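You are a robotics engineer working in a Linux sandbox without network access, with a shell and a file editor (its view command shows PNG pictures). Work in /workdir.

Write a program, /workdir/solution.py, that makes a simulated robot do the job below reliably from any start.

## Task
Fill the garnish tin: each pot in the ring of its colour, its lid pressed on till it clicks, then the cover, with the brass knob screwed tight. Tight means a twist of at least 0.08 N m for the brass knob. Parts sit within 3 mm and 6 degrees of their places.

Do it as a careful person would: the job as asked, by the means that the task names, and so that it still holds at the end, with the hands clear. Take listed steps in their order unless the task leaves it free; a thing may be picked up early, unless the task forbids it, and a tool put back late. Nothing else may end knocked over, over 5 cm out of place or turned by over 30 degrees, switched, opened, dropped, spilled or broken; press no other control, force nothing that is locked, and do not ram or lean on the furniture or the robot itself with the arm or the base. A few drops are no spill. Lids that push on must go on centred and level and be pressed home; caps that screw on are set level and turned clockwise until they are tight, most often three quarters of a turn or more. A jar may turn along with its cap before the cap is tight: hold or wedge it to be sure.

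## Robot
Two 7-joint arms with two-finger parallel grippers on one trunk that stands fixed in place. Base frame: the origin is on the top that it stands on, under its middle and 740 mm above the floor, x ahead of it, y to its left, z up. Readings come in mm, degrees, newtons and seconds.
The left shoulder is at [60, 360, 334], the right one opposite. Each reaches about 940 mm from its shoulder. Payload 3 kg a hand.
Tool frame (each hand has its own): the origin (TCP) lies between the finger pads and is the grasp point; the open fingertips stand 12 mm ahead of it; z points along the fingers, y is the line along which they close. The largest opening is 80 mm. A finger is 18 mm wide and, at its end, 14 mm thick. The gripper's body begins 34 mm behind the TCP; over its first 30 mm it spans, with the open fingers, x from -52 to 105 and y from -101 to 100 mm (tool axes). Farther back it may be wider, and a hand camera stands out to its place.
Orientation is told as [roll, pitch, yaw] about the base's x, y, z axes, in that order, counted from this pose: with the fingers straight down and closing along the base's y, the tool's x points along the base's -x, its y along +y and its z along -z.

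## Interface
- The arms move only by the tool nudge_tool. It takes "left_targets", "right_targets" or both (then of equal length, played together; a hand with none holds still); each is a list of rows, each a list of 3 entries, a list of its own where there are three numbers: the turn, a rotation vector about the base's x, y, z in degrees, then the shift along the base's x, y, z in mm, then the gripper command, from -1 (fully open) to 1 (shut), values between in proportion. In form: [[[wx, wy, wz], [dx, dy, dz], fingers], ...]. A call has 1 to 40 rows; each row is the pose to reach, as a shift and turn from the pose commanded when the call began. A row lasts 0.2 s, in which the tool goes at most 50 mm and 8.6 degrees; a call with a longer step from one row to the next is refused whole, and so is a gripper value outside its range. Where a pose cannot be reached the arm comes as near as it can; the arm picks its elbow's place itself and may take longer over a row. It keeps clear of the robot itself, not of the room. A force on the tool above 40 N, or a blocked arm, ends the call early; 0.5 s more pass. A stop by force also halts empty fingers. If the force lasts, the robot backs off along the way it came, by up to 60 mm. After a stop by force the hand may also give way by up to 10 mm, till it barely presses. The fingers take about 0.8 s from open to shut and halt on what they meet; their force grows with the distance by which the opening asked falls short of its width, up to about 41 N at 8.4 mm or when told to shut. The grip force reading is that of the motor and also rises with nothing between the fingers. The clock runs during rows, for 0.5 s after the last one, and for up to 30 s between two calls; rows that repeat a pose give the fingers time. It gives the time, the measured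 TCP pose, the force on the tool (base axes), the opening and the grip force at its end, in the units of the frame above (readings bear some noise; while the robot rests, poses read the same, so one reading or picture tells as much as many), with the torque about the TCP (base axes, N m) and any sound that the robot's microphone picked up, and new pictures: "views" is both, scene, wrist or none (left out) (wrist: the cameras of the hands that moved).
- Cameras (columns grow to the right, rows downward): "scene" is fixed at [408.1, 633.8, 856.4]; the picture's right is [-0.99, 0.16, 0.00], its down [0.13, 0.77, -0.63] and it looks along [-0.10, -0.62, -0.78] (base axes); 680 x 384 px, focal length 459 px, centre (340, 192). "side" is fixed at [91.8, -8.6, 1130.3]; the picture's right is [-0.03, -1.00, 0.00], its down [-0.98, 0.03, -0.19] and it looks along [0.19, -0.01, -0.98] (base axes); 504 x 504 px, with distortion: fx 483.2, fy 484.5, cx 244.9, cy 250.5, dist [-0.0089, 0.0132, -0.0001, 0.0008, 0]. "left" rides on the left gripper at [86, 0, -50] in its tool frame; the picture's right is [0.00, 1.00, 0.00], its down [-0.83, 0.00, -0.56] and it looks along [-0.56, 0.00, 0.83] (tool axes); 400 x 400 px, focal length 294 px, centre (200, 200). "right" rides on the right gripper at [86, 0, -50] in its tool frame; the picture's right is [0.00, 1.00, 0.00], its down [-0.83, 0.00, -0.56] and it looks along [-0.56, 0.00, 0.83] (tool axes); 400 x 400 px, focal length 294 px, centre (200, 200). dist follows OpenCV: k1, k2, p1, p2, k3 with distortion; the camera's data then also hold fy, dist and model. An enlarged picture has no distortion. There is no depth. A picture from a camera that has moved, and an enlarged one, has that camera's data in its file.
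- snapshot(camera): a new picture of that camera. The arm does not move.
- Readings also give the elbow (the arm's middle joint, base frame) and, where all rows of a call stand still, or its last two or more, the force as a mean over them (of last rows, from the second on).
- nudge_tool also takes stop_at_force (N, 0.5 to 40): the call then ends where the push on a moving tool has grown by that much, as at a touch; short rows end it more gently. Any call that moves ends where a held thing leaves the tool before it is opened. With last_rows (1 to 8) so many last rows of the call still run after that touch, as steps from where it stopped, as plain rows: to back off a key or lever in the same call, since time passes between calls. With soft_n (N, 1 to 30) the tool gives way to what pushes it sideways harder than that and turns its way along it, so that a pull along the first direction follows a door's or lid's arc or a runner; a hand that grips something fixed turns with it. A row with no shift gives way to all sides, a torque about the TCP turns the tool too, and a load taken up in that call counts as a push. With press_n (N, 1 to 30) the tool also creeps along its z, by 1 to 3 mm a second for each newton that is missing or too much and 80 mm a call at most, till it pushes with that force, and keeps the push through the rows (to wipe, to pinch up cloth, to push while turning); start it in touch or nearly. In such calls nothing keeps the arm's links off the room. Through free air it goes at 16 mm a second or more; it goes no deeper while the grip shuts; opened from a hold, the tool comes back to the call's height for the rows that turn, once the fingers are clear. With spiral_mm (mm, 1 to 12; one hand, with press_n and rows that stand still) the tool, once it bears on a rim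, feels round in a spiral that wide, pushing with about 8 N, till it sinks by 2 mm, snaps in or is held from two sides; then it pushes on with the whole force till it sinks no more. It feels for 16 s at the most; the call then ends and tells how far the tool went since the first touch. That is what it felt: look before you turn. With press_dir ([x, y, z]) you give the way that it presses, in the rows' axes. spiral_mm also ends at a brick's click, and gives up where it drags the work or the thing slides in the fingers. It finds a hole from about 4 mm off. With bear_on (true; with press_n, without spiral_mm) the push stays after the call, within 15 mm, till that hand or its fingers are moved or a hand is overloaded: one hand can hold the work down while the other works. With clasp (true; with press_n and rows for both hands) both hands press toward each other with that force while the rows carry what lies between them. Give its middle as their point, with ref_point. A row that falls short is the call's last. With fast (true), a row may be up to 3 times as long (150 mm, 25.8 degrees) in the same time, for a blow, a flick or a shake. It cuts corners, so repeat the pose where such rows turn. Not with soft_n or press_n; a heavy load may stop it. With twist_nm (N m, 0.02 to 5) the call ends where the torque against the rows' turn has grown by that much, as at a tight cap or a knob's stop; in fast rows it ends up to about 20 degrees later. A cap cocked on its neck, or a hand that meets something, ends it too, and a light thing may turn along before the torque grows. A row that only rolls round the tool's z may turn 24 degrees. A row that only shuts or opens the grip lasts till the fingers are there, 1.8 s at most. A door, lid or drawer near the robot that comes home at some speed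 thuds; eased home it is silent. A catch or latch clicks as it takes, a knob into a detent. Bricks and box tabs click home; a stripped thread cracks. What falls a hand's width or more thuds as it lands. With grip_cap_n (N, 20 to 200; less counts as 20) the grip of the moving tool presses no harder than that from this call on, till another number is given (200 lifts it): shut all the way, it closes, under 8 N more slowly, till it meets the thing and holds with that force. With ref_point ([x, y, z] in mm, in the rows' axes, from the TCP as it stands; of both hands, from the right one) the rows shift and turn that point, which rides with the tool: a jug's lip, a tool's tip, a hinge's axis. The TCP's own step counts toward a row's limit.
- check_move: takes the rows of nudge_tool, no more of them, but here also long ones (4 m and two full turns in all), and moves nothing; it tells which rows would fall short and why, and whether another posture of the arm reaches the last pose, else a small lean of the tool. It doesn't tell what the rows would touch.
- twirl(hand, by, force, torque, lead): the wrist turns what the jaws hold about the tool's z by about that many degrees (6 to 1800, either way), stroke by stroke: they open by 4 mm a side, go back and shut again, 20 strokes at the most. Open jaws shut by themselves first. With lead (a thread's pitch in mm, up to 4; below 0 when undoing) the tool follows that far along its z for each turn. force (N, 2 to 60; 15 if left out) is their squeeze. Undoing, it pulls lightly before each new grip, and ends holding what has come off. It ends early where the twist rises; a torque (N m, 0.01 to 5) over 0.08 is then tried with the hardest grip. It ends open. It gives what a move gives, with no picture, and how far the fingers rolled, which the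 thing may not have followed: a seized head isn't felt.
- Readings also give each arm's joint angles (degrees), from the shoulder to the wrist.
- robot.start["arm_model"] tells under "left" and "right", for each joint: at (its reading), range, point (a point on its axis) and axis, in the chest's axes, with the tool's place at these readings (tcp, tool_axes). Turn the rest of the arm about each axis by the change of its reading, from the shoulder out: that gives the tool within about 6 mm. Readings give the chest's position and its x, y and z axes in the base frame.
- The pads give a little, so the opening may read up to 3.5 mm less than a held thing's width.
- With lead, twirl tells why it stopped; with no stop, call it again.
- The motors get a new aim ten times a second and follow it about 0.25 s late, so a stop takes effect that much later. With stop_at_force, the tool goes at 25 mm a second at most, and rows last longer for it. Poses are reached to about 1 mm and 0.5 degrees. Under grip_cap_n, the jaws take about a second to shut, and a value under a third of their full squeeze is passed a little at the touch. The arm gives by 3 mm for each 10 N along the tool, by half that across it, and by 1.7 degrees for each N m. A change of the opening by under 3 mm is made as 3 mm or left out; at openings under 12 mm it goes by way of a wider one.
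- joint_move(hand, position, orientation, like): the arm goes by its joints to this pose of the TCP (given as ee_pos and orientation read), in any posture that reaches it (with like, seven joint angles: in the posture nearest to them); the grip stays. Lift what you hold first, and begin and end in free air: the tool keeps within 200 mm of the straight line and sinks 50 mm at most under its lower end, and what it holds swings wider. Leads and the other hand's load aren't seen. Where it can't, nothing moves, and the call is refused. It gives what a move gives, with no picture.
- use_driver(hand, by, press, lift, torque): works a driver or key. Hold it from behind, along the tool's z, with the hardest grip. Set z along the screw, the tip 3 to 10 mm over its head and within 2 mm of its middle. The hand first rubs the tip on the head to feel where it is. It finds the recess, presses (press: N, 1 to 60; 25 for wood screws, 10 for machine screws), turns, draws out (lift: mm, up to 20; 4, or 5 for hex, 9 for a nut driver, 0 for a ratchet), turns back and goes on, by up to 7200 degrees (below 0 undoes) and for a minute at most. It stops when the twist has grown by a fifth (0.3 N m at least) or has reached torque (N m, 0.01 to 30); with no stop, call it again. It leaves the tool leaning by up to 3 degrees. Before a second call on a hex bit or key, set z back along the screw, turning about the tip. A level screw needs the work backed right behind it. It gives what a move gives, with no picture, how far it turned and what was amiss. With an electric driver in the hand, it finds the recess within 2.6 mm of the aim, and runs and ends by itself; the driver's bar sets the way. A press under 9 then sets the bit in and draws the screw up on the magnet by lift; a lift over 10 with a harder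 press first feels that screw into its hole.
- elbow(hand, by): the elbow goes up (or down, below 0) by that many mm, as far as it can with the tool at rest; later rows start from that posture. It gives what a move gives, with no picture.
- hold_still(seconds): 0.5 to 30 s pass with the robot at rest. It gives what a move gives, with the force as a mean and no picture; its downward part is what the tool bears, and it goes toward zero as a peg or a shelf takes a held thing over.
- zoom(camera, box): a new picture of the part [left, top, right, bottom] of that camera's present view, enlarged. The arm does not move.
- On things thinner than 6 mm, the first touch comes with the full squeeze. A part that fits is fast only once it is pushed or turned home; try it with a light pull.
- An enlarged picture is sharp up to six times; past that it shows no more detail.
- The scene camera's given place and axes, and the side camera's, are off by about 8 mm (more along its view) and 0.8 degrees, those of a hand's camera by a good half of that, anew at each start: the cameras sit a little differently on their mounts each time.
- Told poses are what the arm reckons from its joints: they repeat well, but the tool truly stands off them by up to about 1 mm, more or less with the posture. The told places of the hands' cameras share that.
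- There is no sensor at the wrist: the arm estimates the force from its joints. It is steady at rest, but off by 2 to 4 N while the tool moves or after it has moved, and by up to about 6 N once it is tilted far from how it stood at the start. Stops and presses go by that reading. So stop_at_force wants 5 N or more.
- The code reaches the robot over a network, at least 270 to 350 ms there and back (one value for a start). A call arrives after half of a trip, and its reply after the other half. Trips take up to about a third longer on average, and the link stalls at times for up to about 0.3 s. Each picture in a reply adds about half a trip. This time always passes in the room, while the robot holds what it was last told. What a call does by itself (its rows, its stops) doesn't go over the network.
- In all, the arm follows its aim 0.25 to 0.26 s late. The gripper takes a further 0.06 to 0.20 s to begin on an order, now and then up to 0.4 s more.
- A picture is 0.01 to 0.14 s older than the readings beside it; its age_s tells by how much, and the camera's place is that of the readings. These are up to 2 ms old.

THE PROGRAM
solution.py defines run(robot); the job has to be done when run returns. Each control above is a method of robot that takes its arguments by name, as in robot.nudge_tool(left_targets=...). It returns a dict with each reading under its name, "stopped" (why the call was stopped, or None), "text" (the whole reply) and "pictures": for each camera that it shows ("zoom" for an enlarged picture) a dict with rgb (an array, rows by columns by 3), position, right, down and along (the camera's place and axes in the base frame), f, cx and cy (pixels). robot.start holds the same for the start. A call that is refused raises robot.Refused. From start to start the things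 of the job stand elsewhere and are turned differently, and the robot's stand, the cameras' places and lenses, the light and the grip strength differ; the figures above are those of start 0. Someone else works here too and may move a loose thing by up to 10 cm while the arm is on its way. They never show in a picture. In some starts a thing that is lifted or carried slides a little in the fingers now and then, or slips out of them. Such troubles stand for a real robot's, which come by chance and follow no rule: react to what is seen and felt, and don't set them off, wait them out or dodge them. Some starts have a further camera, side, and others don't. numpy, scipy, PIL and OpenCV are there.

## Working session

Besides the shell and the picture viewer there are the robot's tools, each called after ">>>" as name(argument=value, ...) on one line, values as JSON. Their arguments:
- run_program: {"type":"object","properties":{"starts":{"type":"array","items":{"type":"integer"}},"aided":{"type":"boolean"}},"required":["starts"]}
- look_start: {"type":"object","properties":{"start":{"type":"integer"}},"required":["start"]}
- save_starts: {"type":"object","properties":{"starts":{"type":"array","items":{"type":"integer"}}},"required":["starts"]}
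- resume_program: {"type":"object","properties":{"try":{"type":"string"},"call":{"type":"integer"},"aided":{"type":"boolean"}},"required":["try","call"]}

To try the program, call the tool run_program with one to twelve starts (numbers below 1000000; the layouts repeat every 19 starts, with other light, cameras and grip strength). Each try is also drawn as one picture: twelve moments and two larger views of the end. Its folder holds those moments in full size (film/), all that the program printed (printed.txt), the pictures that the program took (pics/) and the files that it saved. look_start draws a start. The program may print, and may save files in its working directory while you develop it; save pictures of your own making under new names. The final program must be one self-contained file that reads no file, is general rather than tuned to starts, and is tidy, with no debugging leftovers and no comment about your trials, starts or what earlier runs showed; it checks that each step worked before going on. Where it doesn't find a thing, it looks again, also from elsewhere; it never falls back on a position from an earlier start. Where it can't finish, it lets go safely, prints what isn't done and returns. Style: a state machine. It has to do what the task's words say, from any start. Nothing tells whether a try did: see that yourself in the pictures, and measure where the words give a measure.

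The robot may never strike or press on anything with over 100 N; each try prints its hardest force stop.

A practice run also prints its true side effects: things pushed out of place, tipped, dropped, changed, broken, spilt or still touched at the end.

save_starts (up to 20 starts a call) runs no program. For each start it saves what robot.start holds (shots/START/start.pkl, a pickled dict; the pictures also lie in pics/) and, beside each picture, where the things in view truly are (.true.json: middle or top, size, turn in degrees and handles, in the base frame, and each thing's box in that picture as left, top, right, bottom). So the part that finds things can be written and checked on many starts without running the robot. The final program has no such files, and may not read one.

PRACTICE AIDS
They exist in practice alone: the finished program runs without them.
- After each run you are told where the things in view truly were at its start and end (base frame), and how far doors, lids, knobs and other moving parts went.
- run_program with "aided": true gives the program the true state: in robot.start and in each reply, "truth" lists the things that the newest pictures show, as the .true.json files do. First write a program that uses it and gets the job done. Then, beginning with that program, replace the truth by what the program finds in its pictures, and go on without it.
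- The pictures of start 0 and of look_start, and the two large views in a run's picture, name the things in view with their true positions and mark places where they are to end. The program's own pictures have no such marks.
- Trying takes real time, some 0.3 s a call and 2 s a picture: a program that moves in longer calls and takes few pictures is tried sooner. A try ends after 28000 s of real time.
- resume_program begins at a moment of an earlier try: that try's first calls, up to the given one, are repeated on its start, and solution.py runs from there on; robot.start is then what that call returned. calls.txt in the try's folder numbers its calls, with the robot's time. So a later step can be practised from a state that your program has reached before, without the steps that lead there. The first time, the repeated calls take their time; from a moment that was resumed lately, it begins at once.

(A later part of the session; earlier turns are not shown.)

```bash
cd /workdir; cat src/00_head.py src/10_arm.py src/20_room.py
```

```text
"""Fill the garnish tin: seven pots in their rings, their lids, the cover and the brass knob.

The hand cameras survey the table and are calibrated on the tin. A state machine then takes
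one part at a time: plan, look closely, grasp, carry, look again, fit, check.
Lengths are in mm and angles in degrees. A pose is [x, y, z, yaw, tilt]: yaw is the way the
hand camera faces, tilt leans the fingers about their closing line (positive: camera up).
"""
import itertools
from dataclasses import dataclass, replace
from functools import cached_property

import cv2
import numpy as np
from scipy import ndimage
from scipy.optimize import least_squares, linear_sum_assignment
from scipy.spatial.transform import Rotation

HANDS = ("right", "left")
OTHER = {"right": "left", "left": "right"}
FULL_OPEN = 80.0

# The colours of pots and rings, as the logarithms of red over green and of blue over green.
COLOURS = {"red": (1.02, 0.0), "green": (-0.87, -0.64), "white": (-0.13, 0.03), "purple": (0.07, 0.7),
           "yellow": (0.1, -1.08), "blue": (-0.6, 0.7), "pink": (0.43, 0.29)}
RING_CIRCLE = 66.0


@dataclass(frozen=True)
class Shape:
    """A round thing: its size, the height and width of its grip, and what the jaws do there."""
    radius: float
    height: float
    grip_z: float = 0.0
    grip_width: float = 0.0
    opening: float = 0.0
    release: float = 0.0


SHAPES = {
    "tin": Shape(100.0, 60.0),
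    "closed tin": Shape(104.0, 66.0),
    "pot": Shape(24.0, 36.5, 30.0, 47.0, 64.0, 54.0),
    "lid": Shape(27.0, 20.0, 22.8, 12.5, 30.0, 21.0),
    "cover": Shape(104.0, 25.0, 27.3, 21.0, 42.0, 34.0),
    "knob": Shape(15.0, 26.5, 19.5, 28.5, 46.0, 39.0),
}
TINS = ("tin", "closed tin")
# The height of each thing's foot when it is in place.
SEAT = {"ring": 0.0, "pot": 4.0, "lid": 34.0, "cover": 50.0, "knob": 76.0}
# Each part as cylinders about its axis: radius, and the heights of both ends over the foot.
BODIES = {"pot": [(24.0, 1.0, 36.5)], "lid": [(27.0, 1.0, 9.0), (6.8, 10.0, 20.0)],
          "cover": [(104.3, 0.0, 13.5), (88.8, 13.0, 13.0), (11.0, 13.0, 24.3)],
          "knob": [(9.5, 0.0, 11.0), (15.0, 14.0, 22.5)]}
UP = np.array([0.0, 0.0, 1.0])


@dataclass(eq=False)
class Thing:
    """Something of the job, with its middle at xy.

    It stands on the table, unless it has fallen: then `lie` holds its foot and its axis."""
    kind: str
    xy: np.ndarray
    colour: str = ""
    lie: tuple = None

    @property
    def shape(self):
        return SHAPES[self.kind]

    @property
    def placing(self):
        return self.lie or (np.r_[self.xy, 0.0], UP)

    @property
    def top(self):
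        return self.lie[0][2] + lowest_point(self.kind, -self.lie[1]) if self.lie else self.shape.height


class Trouble(Exception):
    """A step did not work as it should."""


class Blocked(Trouble):
    """A hand did not get where it was sent."""


class Refusal(Trouble):
    """The robot would not do what it was asked."""


# ---------------------------------------------------------------------------- geometry

DOWN = np.diag([-1.0, 1.0, -1.0])


def rot_z(degrees):
    c, s = np.cos(np.radians(degrees)), np.sin(np.radians(degrees))
    o = np.zeros_like(c)
    return np.stack([c, -s, o, s, c, o, o, o, o + 1], -1).reshape(np.shape(c) + (3, 3))


def rot_y(degrees):
    c, s = np.cos(np.radians(degrees)), np.sin(np.radians(degrees))
    o = np.zeros_like(c)
    return np.stack([c, o, s, o, o + 1, o, -s, o, c], -1).reshape(np.shape(c) + (3, 3))


def wrap(degrees):
    return (degrees + 180.0) % 360.0 - 180.0


def heading(degrees):
    return np.stack([np.cos(np.radians(degrees)), np.sin(np.radians(degrees))], -1)


def bearing(vector):
    return np.degrees(np.arctan2(vector[..., 1], vector[..., 0]))


def norm(vector):
    return np.linalg.norm(vector, axis=-1)


def unit(vector):
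    return vector / (norm(vector)[..., None] + 1e-9)


def lean_of(axis):
    return np.degrees(np.arctan2(norm(axis[..., :2]), axis[..., 2]))


def square_to(axis):
    """Two directions square to the axis and to each other."""
    first = unit(np.cross(axis, np.eye(3)[abs(axis).argmin()]))
    return np.array([first, np.cross(axis, first)])


def lowest_point(kind, axis):
    """How far below its foot a part with that axis reaches."""
    ends = [(radius, z) for radius, *heights in BODIES[kind] for z in heights] + [(0.0, SHAPES[kind].height)]
    return np.max([radius * norm(axis[..., :2]) - z * axis[..., 2] for radius, z in ends], 0)


def make_pose(xy, z, yaw, tilt=0.0):
    return np.array([xy[0], xy[1], z, yaw, tilt], float)


def axes_of(pose):
    return rot_z(pose[..., 3]) @ rot_y(pose[..., 4]) @ DOWN


def shifted(pose, dx=0.0, dy=0.0, dz=0.0, turn=0.0):
    return pose + np.array([dx, dy, dz, turn, 0.0])


def pose_from(position, axes, near_yaw=0.0):
    yaw = near_yaw + wrap(bearing(axes[:2, 1]) - 90 - near_yaw)
    return np.r_[position, yaw, bearing(np.array([-axes[2, 2], axes[2, 0]]))]


def subdivide(corners, step=40.0, turn=8.0):
    """Poses along a polyline, without its first corner."""
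    poses = []
    for a, b in zip(corners[:-1], corners[1:]):
        count = int(np.ceil(max(norm(b[:3] - a[:3]) / step, norm(b[3:] - a[3:]) / turn, 1e-6)))
        poses.extend(np.linspace(a, b, count + 1)[1:])
    return np.array(poses)


# ---------------------------------------------------------------------------- arm model

SHOULDER = {"right": np.array([60.0, -360.0, 334.0]), "left": np.array([60.0, 360.0, 334.0])}
SIDE = {"right": 1.0, "left": -1.0}
JOINT_SIGN = {hand: np.where(np.arange(7) % 2, 1.0, side) for hand, side in SIDE.items()}
UPPER_ARM = np.array([82.5, 0.0, 316.0])
FOREARM = np.array([-82.5, 0.0, 384.0])
WRIST = np.array([-88.0, 0.0, 207.0])
JOINT_MIN = np.array([-164.0, -99.0, -164.0, 6.0, -164.0, -33.0, -209.0])
JOINT_MAX = np.array([164.0, 99.0, 164.0, 174.0, 164.0, 179.0, 119.0])
PARKED = np.array([-75.0, -25.0, 0.0, 140.0, 0.0, 65.0, -45.0])

# Balls that cover the right arm (the left is its mirror image): joint frame, centre, radius.
LINKS = np.array([
    (0, 0, 0, -180, 57), (0, 0, 0, -125, 57), (0, 0, -25, -65, 57), (0, 0, -72, 0, 57),
    (0, 0, -25, 0, 57), (1, 0, 25, 0, 57), (1, 0, 72, 0, 57), (1, 0, 25, 65, 57),
    (1, 0, 0, 125, 57), (1, 0, 0, 175, 57), (2, -82, 0, -95, 57), (2, -50, 25, -40, 55),
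    (2, 0, 55, 0, 55), (3, 0, -55, 0, 55), (3, -50, -25, 45, 55), (3, -82, 0, 105, 57),
    (4, 0, 0, -225, 57), (4, 0, 40, -180, 48), (4, 0, 80, -135, 32), (4, 0, 88, -95, 32),
    (4, 0, 90, -55, 36), (4, 0, 75, 0, 55), (5, 0, 0, 0, 52), (5, -45, 0, 0, 48),
    (5, -88, 0, -35, 48), (5, -88, 0, 15, 47), (6, 0, 0, -135, 46), (6, 0, 60, -122, 30),
    (6, 0, -60, -122, 30), (6, -35, 0, -52, 22), (6, 50, 0, -75, 14), (6, 86, 0, -55, 24)]
    + [(6, 0, y, -85, 32) for y in (-75, -25, 25, 75)]
    + [(6, 0, y, -56, 24) for y in (-82, -55, -27, 0, 27, 55, 82)], float)
SHOULDER_BALLS, FOREARM_BALLS, HAND_BALLS = slice(0, 7), slice(16, None), slice(26, None)
MOVING_BALLS, ELBOW_BALLS = slice(7, None), slice(13, 20)
# Balls that cover the stand and the arms' feet: centre, radius, and the gap to keep from it.
STAND = np.array(
    [(0, 0, 20, 54, 4), (0, 0, 70, 38, 4), (38, 0, 100, 32, 0), (0, 0, 105, 34, 0),
     (-50, 0, 105, 34, 0), (-90, 0, 110, 38, 0)]
    + [(-8 - 0.235 * (z - 135), 0, z, 24, 10) for z in range(150, 950, 40)], float)
FEET = np.array([(x, y + dy, z, r, gap) for y in (-360, 360) for x, dy, z, r, gap in (
    (60, 0, 30, 75, 38), (60, 0, 105, 62, 47), (-20, -40, 30, 60, 34), (-20, 40, 30, 60, 34),
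    (0, 0, 80, 60, 34))], float)
ARM_GAP = 27.0


def joint_frames(hand, q):
    """Axes and origins of the seven joint frames; the last one is the tool's."""
    angles = q * JOINT_SIGN[hand]
    axes = list(itertools.accumulate(
        ((rot_y if i % 2 else rot_z)(angles[..., i]) for i in range(7)), np.matmul))
    shoulder = SHOULDER[hand] + np.zeros_like(q[..., :3])
    elbow = shoulder + axes[2] @ UPPER_ARM
    wrist = elbow + axes[3] @ FOREARM
    origins = [shoulder, shoulder, elbow, elbow, wrist, wrist, wrist + axes[5] @ WRIST]
    return np.stack(axes, -3), np.stack(origins, -2)


def pose_of(hand, q):
    axes, origins = joint_frames(hand, q)
    return pose_from(origins[6], axes[6])


def finger_balls(opening):
    return np.array([(6, x, side * (opening / 2 + y), z, r) for side in (-1, 1) for x, y, z, r in (
        (-3, 7, 5, 7), (3, 7, 5, 7), (0, 10, -9, 11), (0, 13, -25, 13))], float)


def arm_balls(hand, q, extra=None):
    """Centres and radii of the balls that cover the arm in the postures q."""
    balls = LINKS if extra is None else np.vstack([LINKS, extra])
    axes, origins = joint_frames(hand, q)
    frame = balls[:, 0].astype(int)
    offsets = np.einsum("...ij,...j->...i", axes[..., frame, :, :], balls[:, 1:4] * [1, SIDE[hand], 1])
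    return origins[..., frame, :] + offsets, balls[:, 4]


def ball_gap(centres, radii, others, other_radii):
    square = ((centres ** 2).sum(-1)[..., None] + (others ** 2).sum(-1)[..., None, :]
              - 2 * centres @ np.swapaxes(others, -1, -2))
    return (np.sqrt(np.maximum(square, 0)) - radii[:, None] - other_radii).min((-1, -2))


def joint_slack(q):
    return np.minimum(q - JOINT_MIN, JOINT_MAX - q).min(-1)


def postures(hand, pose):
    """Elbow-up joint angles that reach the pose, for a sweep of the last joint."""
    sign = JOINT_SIGN[hand]
    a7 = np.arange(JOINT_MIN[6] + 8, JOINT_MAX[6] - 8, 3.0) * sign[6]
    frame6 = axes_of(pose) @ rot_z(-a7)
    span = pose[:3] - frame6 @ WRIST - SHOULDER[hand]
    upper, fore = norm(UPPER_ARM), norm(FOREARM)
    with np.errstate(invalid="ignore"):
        bend = np.arccos(((span ** 2).sum(1) - upper ** 2 - fore ** 2) / (2 * upper * fore))
        a4 = np.degrees(bend) + bearing(UPPER_ARM[::-2]) - bearing(FOREARM[::-2])
        span4 = rot_y(-a4) @ UPPER_ARM + FOREARM
        span6 = np.einsum("nji,nj->ni", frame6, span)
        half = np.degrees(np.arccos(span4[:, 2] / norm(span6[:, ::2])))
    found = []
    for branch in (1, -1):
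        a6 = branch * half - bearing(span6[:, ::-2])
        a5 = bearing(span4) - bearing(np.einsum("nij,nj->ni", rot_y(a6), span6))
        frame3 = frame6 @ rot_y(-a6) @ rot_z(-a5) @ rot_y(-a4)
        lean = np.where(frame3[:, 2, 0] < 0, 1.0, -1.0)
        a1 = bearing(lean[:, None] * frame3[:, :2, 2])
        a2 = lean * np.degrees(np.arccos(np.clip(frame3[:, 2, 2], -1, 1)))
        a3 = bearing(lean[:, None] * frame3[:, 2, :2] * [-1, 1])
        found.append(np.c_[wrap(np.stack([a1, a2, a3, a4, a5, a6], 1)), a7] * sign)
    q = np.concatenate(found)
    return q[(joint_slack(q) > 3) & (abs(q[:, 2]) < 75) & (abs(q[:, 4]) < 135)]


def awkwardness(q):
    """Small for a posture with an upright elbow, a straight wrist and room in every joint."""
    slack = np.minimum(q - JOINT_MIN, JOINT_MAX - q)
    cramp = np.maximum(1 - slack / [30, 20, 30, 14, 30, 20, 40], 0)
    return (q[..., 2] / 70) ** 2 + (q[..., 4] / 70) ** 2 + 4 * (cramp ** 2).sum(-1)


def follow(hand, q, path):
    """The joint angles along a path when the arm moves as little as it can, or None."""
    trace = []
    for pose in path:
        target = axes_of(pose)
        for _ in range(3):
            axes, origins = joint_frames(hand, q)
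            spin = axes[np.arange(7), :, 2 - np.arange(7) % 2] * JOINT_SIGN[hand][:, None]
            jacobian = np.radians(np.c_[np.cross(spin, origins[6] - origins), 300 * spin].T)
            twist = Rotation.from_matrix(target @ axes[6].T).as_rotvec()
            error = np.r_[pose[:3] - origins[6], 300 * twist]
            ease = np.clip(np.minimum(q - JOINT_MIN, JOINT_MAX - q) / 12, 0.1, 1)
            weighted = jacobian * ease
            q = q + weighted.T @ np.linalg.solve(weighted @ jacobian.T + 1e-3 * np.eye(6), error)
        if norm(error) > 1 or joint_slack(q) < 2:
            return None
        trace.append(q)
    return np.array(trace)


# ---------------------------------------------------------------------------- obstacles

CELL = 10.0
UNSEEN_HEIGHT = 310.0
GRID_ORIGIN = np.array([-150.0, -900.0, 0.0])
GRID_SIZE = (110, 181, 50)
GRID_XY = GRID_ORIGIN[:2] + CELL * np.moveaxis(np.indices(GRID_SIZE[:2]), 0, -1)
# The window sill, which no downward look shows: how far it juts from the wall, and between what heights.
SILL_DEPTH, SILL_LOW, SILL_HIGH = 45.0, 240.0, 290.0
# Until the wall has been seen, it is taken to be this near.
NEAREST_WALL = 770.0


def corner_gap(out, up):
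    """The gap to a body, for points so far outside its wall and above its top."""
    return np.hypot(np.maximum(out, 0), np.maximum(up, 0)) + np.minimum(np.maximum(out, up), 0)


class Room:
    """What the arms have to keep clear of: the robot, the parts and whatever else stands about."""

    def __init__(self):
        self.things, self.contents = [], []
        self.bare = self.ever_bare = self.table = np.zeros(GRID_SIZE[:2], bool)
        self.wall = NEAREST_WALL
        unseen = (GRID_XY[..., 0] > 430) | (abs(GRID_XY[..., 1]) > 560)
        self.set_heights(np.where(unseen, UNSEEN_HEIGHT, 120.0))

    def set_heights(self, heights):
        free = np.arange(GRID_SIZE[2]) * CELL >= heights[..., None]
        free[-1, :, 0] = False
        outside, inside = ndimage.distance_transform_edt(free), ndimage.distance_transform_edt(~free)
        self.distance = CELL * np.where(free, outside - 0.5, 0.5 - inside)

    def set_bare(self, bare):
        """Note where the table is bare; the wall stands at its far edge."""
        self.bare, self.ever_bare = bare, self.ever_bare | bare
        self.table = ndimage.binary_erosion(ndimage.binary_closing(self.ever_bare, iterations=3))
        far = np.where(self.ever_bare, GRID_XY[..., 0], 0.0).max(0)
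        self.wall = np.median(far[far > np.percentile(far, 75) - 80])

    def on_table(self, xy):
        """Whether each place is on the part of the table that no furniture takes up."""
        return ndimage.map_coordinates(self.table, np.moveaxis((xy - GRID_ORIGIN[:2]) / CELL, -1, 0), order=0)

    def wall_gap(self, points):
        out = self.wall - points[..., 0]
        past = np.maximum(SILL_LOW - points[..., 2], points[..., 2] - SILL_HIGH)
        return np.minimum(out, corner_gap(out - SILL_DEPTH, past))

    def furniture_gap(self, points):
        index = np.moveaxis((points - GRID_ORIGIN) / CELL, -1, 0)
        return ndimage.map_coordinates(self.distance, index, order=1, mode="nearest")

    def parts_gap(self, points, ignore=()):
        gap = np.full(points.shape[:-1], 500.0)
        for thing in self.things:
            if thing not in ignore:
                out = norm(points[..., :2] - thing.xy) - thing.shape.radius
                gap = np.minimum(gap, corner_gap(out, points[..., 2] - thing.top))
        return gap

    def solid_gap(self, points, ignore=()):
        """The gap to the parts, with the tin taken as hollow."""
        tin = self.things[0]
        side = corner_gap(abs(norm(points[..., :2] - tin.xy) - 98.5) - 1.5, points[..., 2] - tin.top)
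        inside = [corner_gap(norm(points[..., :2] - xy) - radius, points[..., 2] - top)
                  for xy, radius, top in self.contents]
        return np.minimum.reduce([self.parts_gap(points, [tin, *ignore]), side, *inside])

    def tips_gap(self, points, ignore):
        """The gap of the fingers to the parts; after a fallen part they may reach into the tin."""
        if not any(thing.lie for thing in ignore):
            return self.parts_gap(points, ignore)
        return self.solid_gap(points, ignore) + 4

    def gaps(self, hand, q, idle, extra, ignore=()):
        """For each posture: the gap to spare to the arms, that to parts, stand and wall, and that to furniture.

        The extra balls are the fingers and their load; they may touch the things to ignore."""
        centres, radii = arm_balls(hand, q, extra)
        others, other_radii = arm_balls(OTHER[hand], idle, finger_balls(FULL_OPEN))

        def part(balls):
            return centres[:, balls], radii[balls]

        links, link_radii = part(slice(MOVING_BALLS.start, len(LINKS)))
        tips, tip_radii = part(slice(len(LINKS), None))
        moving, moving_radii = part(MOVING_BALLS)
        to_robot = np.minimum.reduce([
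            ball_gap(moving, moving_radii, others, other_radii) - ARM_GAP,
            ball_gap(*part(FOREARM_BALLS), *part(SHOULDER_BALLS)) - ARM_GAP,
            ball_gap(*part(HAND_BALLS), *part(ELBOW_BALLS)) - ARM_GAP,
            ball_gap(links, link_radii, FEET[:, :3], FEET[:, 3] + FEET[:, 4]),
            ball_gap(tips, tip_radii, FEET[:, :3], FEET[:, 3] + FEET[:, 4]) + 8])
        to_parts = np.minimum.reduce([
            (np.minimum(self.parts_gap(links), links[..., 2]) - link_radii).min(1),
            (self.tips_gap(tips, ignore) - tip_radii).min(1),
            (self.wall_gap(moving) - moving_radii).min(1),
            ball_gap(moving, moving_radii, STAND[:, :3], STAND[:, 3] + STAND[:, 4])])
        return np.c_[to_robot, to_parts, (self.furniture_gap(moving) - moving_radii).min(1)]
```

```bash
cd /workdir; cat src/30_see.py src/35_tin.py src/40_find.py
```

```text
# ---------------------------------------------------------------------------- pictures

class View:
    """A picture from a hand camera. `mount` is that camera's shift and turn from its told place."""

    def __init__(self, picture, hand, mount, joints, opening):
        self.hand, self.mount = hand, mount
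        self.rgb = np.asarray(picture["rgb"], np.float32)
        self.image = np.log(self.rgb + 20)
        self.green = self.image[..., 1].copy()
        self.told_place = np.array(picture["position"], float)
        told = np.stack([picture["right"], picture["down"], picture["along"]], 1)
        self.told_axes = Rotation.from_matrix(told).as_matrix()
        self.focal, self.middle = picture["f"], np.array([picture["cx"], picture["cy"]]) - 0.5
        self.open = np.zeros(self.rgb.shape[:2], np.float32)
        self.open[2:-2, 2:-2] = 1
        for balls in (STAND, FEET):
            self.hide(balls[:, :3], balls[:, 3])
        for arm in HANDS:
            centres, radii = arm_balls(arm, joints[arm], finger_balls(opening))
            self.hide(centres[SHOULDER_BALLS], radii[SHOULDER_BALLS])
            if arm == hand:
                self.hide(centres[len(LINKS):], radii[len(LINKS):] + 2.5)

    def mark_table(self, shade):
        """Sort the pixels by their hue, given the table's."""
        hue = cv2.GaussianBlur(chroma(self.image), (0, 0), 1.0)
        along = hue @ shade / (shade @ shade)
        across = hue @ [shade[1], -shade[0]] / (shade @ shade)
        self.table = ((along > 0.45) & (abs(across) < 0.2 + 0.5 * along)).astype(np.float32)
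        self.brass = ((hue[..., 0] - hue[..., 1] > 0.3) & (abs(hue[..., 0]) < 0.45)).astype(np.float32)

    @cached_property
    def edges(self):
        """For each pixel: how sharply an edge runs through it, by direction, and whether it is in view."""
        down, right = np.gradient(cv2.GaussianBlur(self.image, (0, 0), 0.9), axis=(0, 1))
        xx, yy, xy = (right * right).sum(2), (down * down).sum(2), (right * down).sum(2)
        scale = ndimage.maximum_filter(xx + yy, 5) + 8 * np.median(xx + yy) + 1e-9
        return np.dstack([xx - yy, 2 * xy, scale]) * (self.open / scale)[..., None]

    def camera(self, mount=None):
        mount = self.mount if mount is None else mount
        turn = Rotation.from_rotvec(mount[3:], degrees=True).as_matrix()
        return self.told_place + self.told_axes @ mount[:3], self.told_axes @ turn

    def depth(self, points):
        place, axes = self.camera()
        return (points - place) @ axes[:, 2]

    def project(self, points):
        place, axes = self.camera()
        local = (points - place) @ axes
        return self.middle + self.focal * local[..., :2] / np.maximum(local[..., 2:], 1.0)

    def on_level(self, pixels, z, mount=None):
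        """Where the rays through the pixels meet the level z."""
        place, axes = self.camera(mount)
        rays = (pixels - self.middle) / self.focal @ axes[:, :2].T + axes[:, 2]
        return place[:2] + rays[..., :2] * (z - place[2]) / np.minimum(rays[..., 2:], -0.05)

    def hide(self, centres, radii):
        around = np.concatenate([np.c_[heading(np.arange(0, 360, 30)) * np.cos(up), np.full(12, np.sin(up))]
                                 for up in np.linspace(-1.3, 1.3, 6)])
        for centre, radius in zip(centres, radii):
            if self.depth(centre) > radius + 10:
                self.hide_hull(centre + radius * around)

    def hide_hull(self, points):
        cv2.fillConvexPoly(self.open, cv2.convexHull(self.project(points).astype(np.int32)), 0)
        vars(self).pop("edges", None)

    def sample(self, layer, points, border=cv2.BORDER_CONSTANT):
        """The layer's values at a two-dimensional array of points."""
        pixels = self.project(points).clip(-5e3, 5e3).astype(np.float32)
        return cv2.remap(layer, pixels, None, cv2.INTER_LINEAR, borderMode=border)


def at_level(xy, z):
    return np.concatenate([xy, np.broadcast_to(z, xy.shape[:-1])[..., None]], -1)


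class Patch:
    """A square grid on the table, on which pictures are laid flat and searched for circles."""

    def __init__(self, centre, half, step):
        self.step = step
        counts = np.ceil(np.broadcast_to(half, 2) / step).astype(int)
        self.xy = centre + step * (np.moveaxis(np.indices(2 * counts + 1), 0, -1) - counts)

    def offsets(self, reach):
        return Patch(np.zeros(2), reach, self.step).xy

    def flat(self, view, layer, z):
        return view.sample(layer, at_level(self.xy, z), cv2.BORDER_REPLICATE)

    def seen(self, view, z):
        """How well the view shows each grid point: 0 where hidden or seen too flatly."""
        place = view.camera()[0]
        steep = norm(self.xy - place[:2]) < 1.8 * (place[2] - z)
        return view.sample(view.open, at_level(self.xy, z)) * steep.astype(np.float32)

    @staticmethod
    def spread(layer, kernel):
        return cv2.filter2D(layer, -1, kernel.astype(np.float32), borderType=cv2.BORDER_CONSTANT)

    def circle(self, view, radius, z, side=0):
        """For each centre: how much of that circle shows as an edge, and how much is in view.

        With side -1 or 1 only the half toward or away from the camera counts."""
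        blur = max(0.7, 0.6 * view.depth(np.r_[self.xy.mean((0, 1)), z]) / view.focal / self.step)
        flat = cv2.GaussianBlur(self.flat(view, view.image, z), (0, 0), min(blur, 2.0))
        dx, dy = np.gradient(flat, axis=(0, 1))
        xx, yy, xy = (dx * dx).sum(2), (dy * dy).sum(2), (dx * dy).sum(2)
        seen = self.seen(view, z)
        if seen.sum() < 50:
            return seen * 0, seen * 0
        scale = seen / (xx + yy + 10 * np.median((xx + yy)[seen > 0]) + 1e-9)
        offsets = self.offsets(radius + 3 * self.step)
        angle = np.radians(bearing(offsets))
        ring = np.exp(-0.5 * ((norm(offsets) - radius) / (0.7 * self.step)) ** 2)
        if side:
            away = np.radians(bearing(self.xy.mean((0, 1)) - view.camera()[0][:2]))
            ring *= side * np.cos(angle - away) > 0.15
        ring /= ring.sum()
        edge = (self.spread((xx - yy) * scale, ring * np.cos(2 * angle))
                + self.spread(2 * xy * scale, ring * np.sin(2 * angle)))
        return edge, self.spread(seen, ring)

    def band(self, view, layer, z, inner, outer):
        """For each centre: the layer's sum over the seen part of a band, and that part's share."""
        distance = norm(self.offsets(outer))
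        kernel = (distance >= inner) & (distance <= outer)
        seen = self.seen(view, z)
        kernel = kernel / kernel.sum()
        return self.spread(self.flat(view, layer, z) * seen, kernel), self.spread(seen, kernel)

    def peak(self, score):
        """The place, to a fraction of the grid, and the height of the highest score."""
        i, j = np.unravel_index(score[1:-1, 1:-1].argmax(), score[1:-1, 1:-1].shape)
        lines = np.array([score[i:i + 3, j + 1], score[i + 1, j:j + 3]])
        bend = np.minimum(lines @ [1, -2, 1], -1e-6)
        fraction = np.clip((lines[:, 0] - lines[:, 2]) / (2 * bend), -0.5, 0.5)
        return self.xy[i + 1, j + 1] + self.step * fraction, float(score[i + 1, j + 1])


def pooled(evidence, doubt=0.4):
    """The mean of (sum, share) pairs, drawn toward zero where little was seen."""
    total, share = 0.0, doubt
    for more, part in evidence:
        total, share = total + more, share + part
    return total / share


def chroma(image):
    return np.stack([image[..., 0] - image[..., 1], image[..., 2] - image[..., 1]], -1)


# ---------------------------------------------------------------------------- the tin

RIM = (98.5, 60.0)
TOP_CIRCLE = {"ring": (27.0, 8.0), "pot": (23.6, 40.5), "lid": (27.0, 42.5), "cover": (88.8, 63.0)}
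RING_TOP, RING_FOOT = (28.2, 10.1), (28.2, 4.8)


def ring_centres(tin):
    """The middle ring, then the outer six, for a tin given as [x, y, turn]."""
    return tin[:2] + np.vstack([np.zeros(2), RING_CIRCLE * heading(tin[2] + 60.0 * np.arange(6))])


def trace(view, centre, radius, z, window, style):
    """Pixels of a circle's outline near where it is expected.

    The style is "ridge" for a bright line, or "far" or "near" for that half of a dark disc."""
    angles = np.linspace(0, 360, 120 if radius > 50 else 60, endpoint=False)
    radii = radius + np.arange(-window - 2, window + 2.01, 0.125)
    points = at_level(centre + radii[:, None] * heading(angles)[:, None], z)
    profile = view.sample(np.sqrt(view.rgb).sum(2), points)
    if style == "ridge":
        response = -ndimage.gaussian_filter1d(profile, 7, axis=1, order=2, mode="nearest")
    else:
        response = ndimage.gaussian_filter1d(profile, 2.5, axis=1, order=1, mode="nearest")
    best = response[:, 16:-16].argmax(1) + 16
    found = points[np.arange(len(angles)), best]
    good = (best > 16) & (best < len(radii) - 17) & (view.sample(view.open, points).min(1) > 0.5)
    if style != "ridge":
        place = view.camera()[0]
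        outward = ((found[:, :2] - place[:2]) * heading(angles)).sum(1) / (place[2] - z)
        good &= outward > 0.03 if style == "far" else outward < -0.03
    return view.project(found[good])


def fit_tin(views, tin, windows, circles, calibrate=False):
    """Fit the tin, and with `calibrate` also the camera's mount, to traced circles.

    A circle is (ring number, radius, z, style). Gives the tin and the share of points that fit."""
    mount = views[0].mount
    for window in windows:
        traces = [(view, ring, radius, z, trace(view, ring_centres(tin)[ring], radius, z, window, style))
                  for view in views for ring, radius, z, style in circles]

        def misfit(values):
            centres, trial = ring_centres(values[:3]), values[3:] if calibrate else mount
            pull = (values - start) * np.r_[0.02, 0.02, 0.05, np.full(len(values) - 3, 0.05)]
            return np.concatenate([pull] + [
                norm(view.on_level(pixels, z, trial) - centres[ring]) - radius
                for view, ring, radius, z, pixels in traces])

        start = np.r_[tin, mount] if calibrate else tin
        result = least_squares(misfit, start, loss="cauchy", f_scale=window / 5, max_nfev=25)
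        tin = result.x[:3]
        if calibrate:
            mount[:] = result.x[3:]
    errors = abs(result.fun[len(start):])
    return tin, (errors < 0.45).sum() / max(len(errors), 40)


RIM_CIRCLE = [(0, *RIM, "ridge")]


def ring_circles(rings):
    return [(ring, *size, style) for ring in rings
            for size, style in ((RING_TOP, "far"), (RING_FOOT, "near"))]


def spot_tin(views, patch, top):
    """Roughly where the tin is, even by uncalibrated cameras; `top` is what shows at its middle."""
    def evidence(radius, z):
        for view in views:
            edge, share = patch.circle(view, radius, z)
            yield share * ndimage.maximum_filter(edge / (share + 0.2), int(16 / patch.step) | 1), share

    outer = (104.3, 63.5) if top == "cover" else RIM
    return patch.peak(np.minimum(pooled(evidence(*outer)), pooled(evidence(*TOP_CIRCLE[top]))))


def tin_turn(views, centre, circles):
    """The turn of the tin, up to a sixth of a circle, from what stands at its six outer places."""
    patch = Patch(centre, 105.0, 1.5)
    score = pooled(patch.circle(view, *circle) for view in views for circle in circles)
    turns = np.arange(0.0, 60.0)
    places = RING_CIRCLE * heading(turns[:, None] + 60.0 * np.arange(6))
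    index = np.moveaxis((centre + places - patch.xy[0, 0]) / patch.step, -1, 0)
    return turns[ndimage.map_coordinates(score, index, order=1).sum(1).argmax()]


def calibrate(views, guess):
    """Find a hand camera's mount, and the tin, from views of the empty tin from several sides."""
    tin, _ = fit_tin(views, np.r_[guess, 0.0], (14.0, 8.0, 4.0), RIM_CIRCLE, True)
    tin[2] = tin_turn(views, tin[:2], [TOP_CIRCLE["ring"]])
    return fit_tin(views, tin, (3.0, 2.0, 1.2), RIM_CIRCLE + ring_circles(range(7)), True)


# ---------------------------------------------------------------------------- finding the parts

TABLE_MIDDLE, TABLE_HALF = np.array([330.0, 0.0]), (440.0, 790.0)
LEAST_SCORE = {"cover": 0.5, "pot": 0.42, "knob": 0.4, "lid": 0.28}


def mark_table(views):
    """Give each view a layer that is 1 where it shows the bare table."""
    front = Patch(np.array([260.0, 0.0]), (180.0, 450.0), 10.0)
    for hand in HANDS:
        own = [view for view in views if view.hand == hand]
        shades = [front.flat(view, chroma(view.image), 0.0)[front.seen(view, 0.0) > 0.5] for view in own]
        if own:
            shade = np.median(np.concatenate(shades), 0)
            for view in own:
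                view.mark_table(shade)


def part_scores(views, patch, kind):
    """How well a part of that kind, standing at each grid point, explains the views."""
    def circle(*size):
        return pooled(patch.circle(view, *size) for view in views)

    def band(layer, *size):
        return pooled((patch.band(view, layer(view), *size) for view in views), 0.02)

    if kind == "cover":
        return np.minimum(circle(104.3, 14.0), circle(87.0, 14.0))
    radius = SHAPES[kind].radius
    alone = np.clip(2.5 * band(lambda view: view.table, 5.0, radius + 10, radius + 22), 0, 1)
    if kind == "pot":
        return alone * circle(23.6, 36.5)
    if kind == "lid":
        dark = band(lambda view: view.green, 9.0, 13.0, 22.0) - band(lambda view: view.green, 14.0, 0.0, 6.0)
        cues = np.clip([circle(26.7, 8.0), circle(6.7, 17.0), 3 * dark], 0, 1)
        return alone * np.cbrt(cues.prod(0))
    brass = band(lambda view: view.brass, 22.0, 0.0, 12.0)
    return alone * np.maximum(circle(14.5, 21.0), 0) * np.clip(2 * brass, 0, 1)


def find_parts(views, tin, wanted):
    """The loose parts that the views show; `wanted` tells how many of each kind there should be."""
    patch = Patch(TABLE_MIDDLE, TABLE_HALF, 2.0)
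    taken = [(ball[:2], ball[3]) for ball in FEET] + [(np.zeros(2), 42.0), (tin.xy, 100.0)]
    found = []
    for kind, least in LEAST_SCORE.items():
        score, radius = part_scores(views, patch, kind) if wanted[kind] else None, SHAPES[kind].radius
        for _ in range(wanted[kind]):
            for xy, size in taken:
                score[norm(patch.xy - xy) < size + radius - 5] = 0.0
            xy, best = patch.peak(score)
            if best > least:
                found.append(Thing(kind, xy))
                taken.append((xy, radius))
    return found


def name_colours(tints, names):
    """The colours, each used once, that best fit the tints."""
    misfit = norm(chroma(np.array(tints))[:, None] - [COLOURS[name] for name in names]) ** 2
    return [names[column] for column in linear_sum_assignment(misfit)[1]]


def pot_tint(views, xy):
    """The usual shade of a pot's side wall."""
    samples = []
    for view in views:
        place = view.camera()[0]
        if 0.3 < norm(place[:2] - xy) / place[2] < 1.5:
            wall = xy + 24.0 * heading(bearing(place[:2] - xy) + np.linspace(-55, 55, 15))
            points = np.array([at_level(wall, z) for z in (8.0, 14.0, 20.0, 26.0)])
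            samples.extend(view.sample(view.image, points)[view.sample(view.open, points) > 0.9])
    return np.median(samples, 0) if samples else np.zeros(3)


def ring_tint(views, xy):
    """The shade of a ring's floor, from the views in which it mirrors the least light."""
    floor = at_level(xy + np.array([6.0, 12.0, 17.0])[:, None, None] * heading(np.arange(0, 360, 20)), 4.0)
    shades = np.array([np.median(view.sample(view.image, floor), (0, 1)) for view in views
                       if view.sample(view.open, floor).min() > 0.9])
    return shades[np.argsort(shades[:, 2] - shades[:, 0] + shades.min(1))[:2]].mean(0)


def carve(views, things):
    """How high unknown things may stand on each cell, and where the table is bare.

    A place is free if the table shows through it. What is left has to stand on the table,
    with a small overhang at most."""
    levels = np.arange(0.0, UNSEEN_HEIGHT, CELL)
    points = np.concatenate([at_level(GRID_XY, z) for z in levels])
    free = np.zeros(points.shape[:2], bool)
    for view in views:
        clear = cv2.erode(view.table * view.open, np.ones((3, 3), np.uint8))
        free |= (view.sample(clear, points) > 0.9) & (view.depth(points) > 30)
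    free = free.reshape(len(levels), *GRID_SIZE[:2])
    for thing in things:
        free |= norm(GRID_XY - thing.xy) < thing.shape.radius + 22
    bare = free[0].copy()
    free |= (GRID_XY[..., 0] < 200) & (abs(GRID_XY[..., 1]) < 600)
    standing = np.logical_and.accumulate(~free)
    standing &= ndimage.binary_opening(standing[0], np.ones((3, 3), bool))
    solid = ~free & ndimage.binary_dilation(standing, np.ones((1, 5, 5), bool))
    return np.where(solid, levels[:, None, None] + CELL, 0.0).max(0), bare
```

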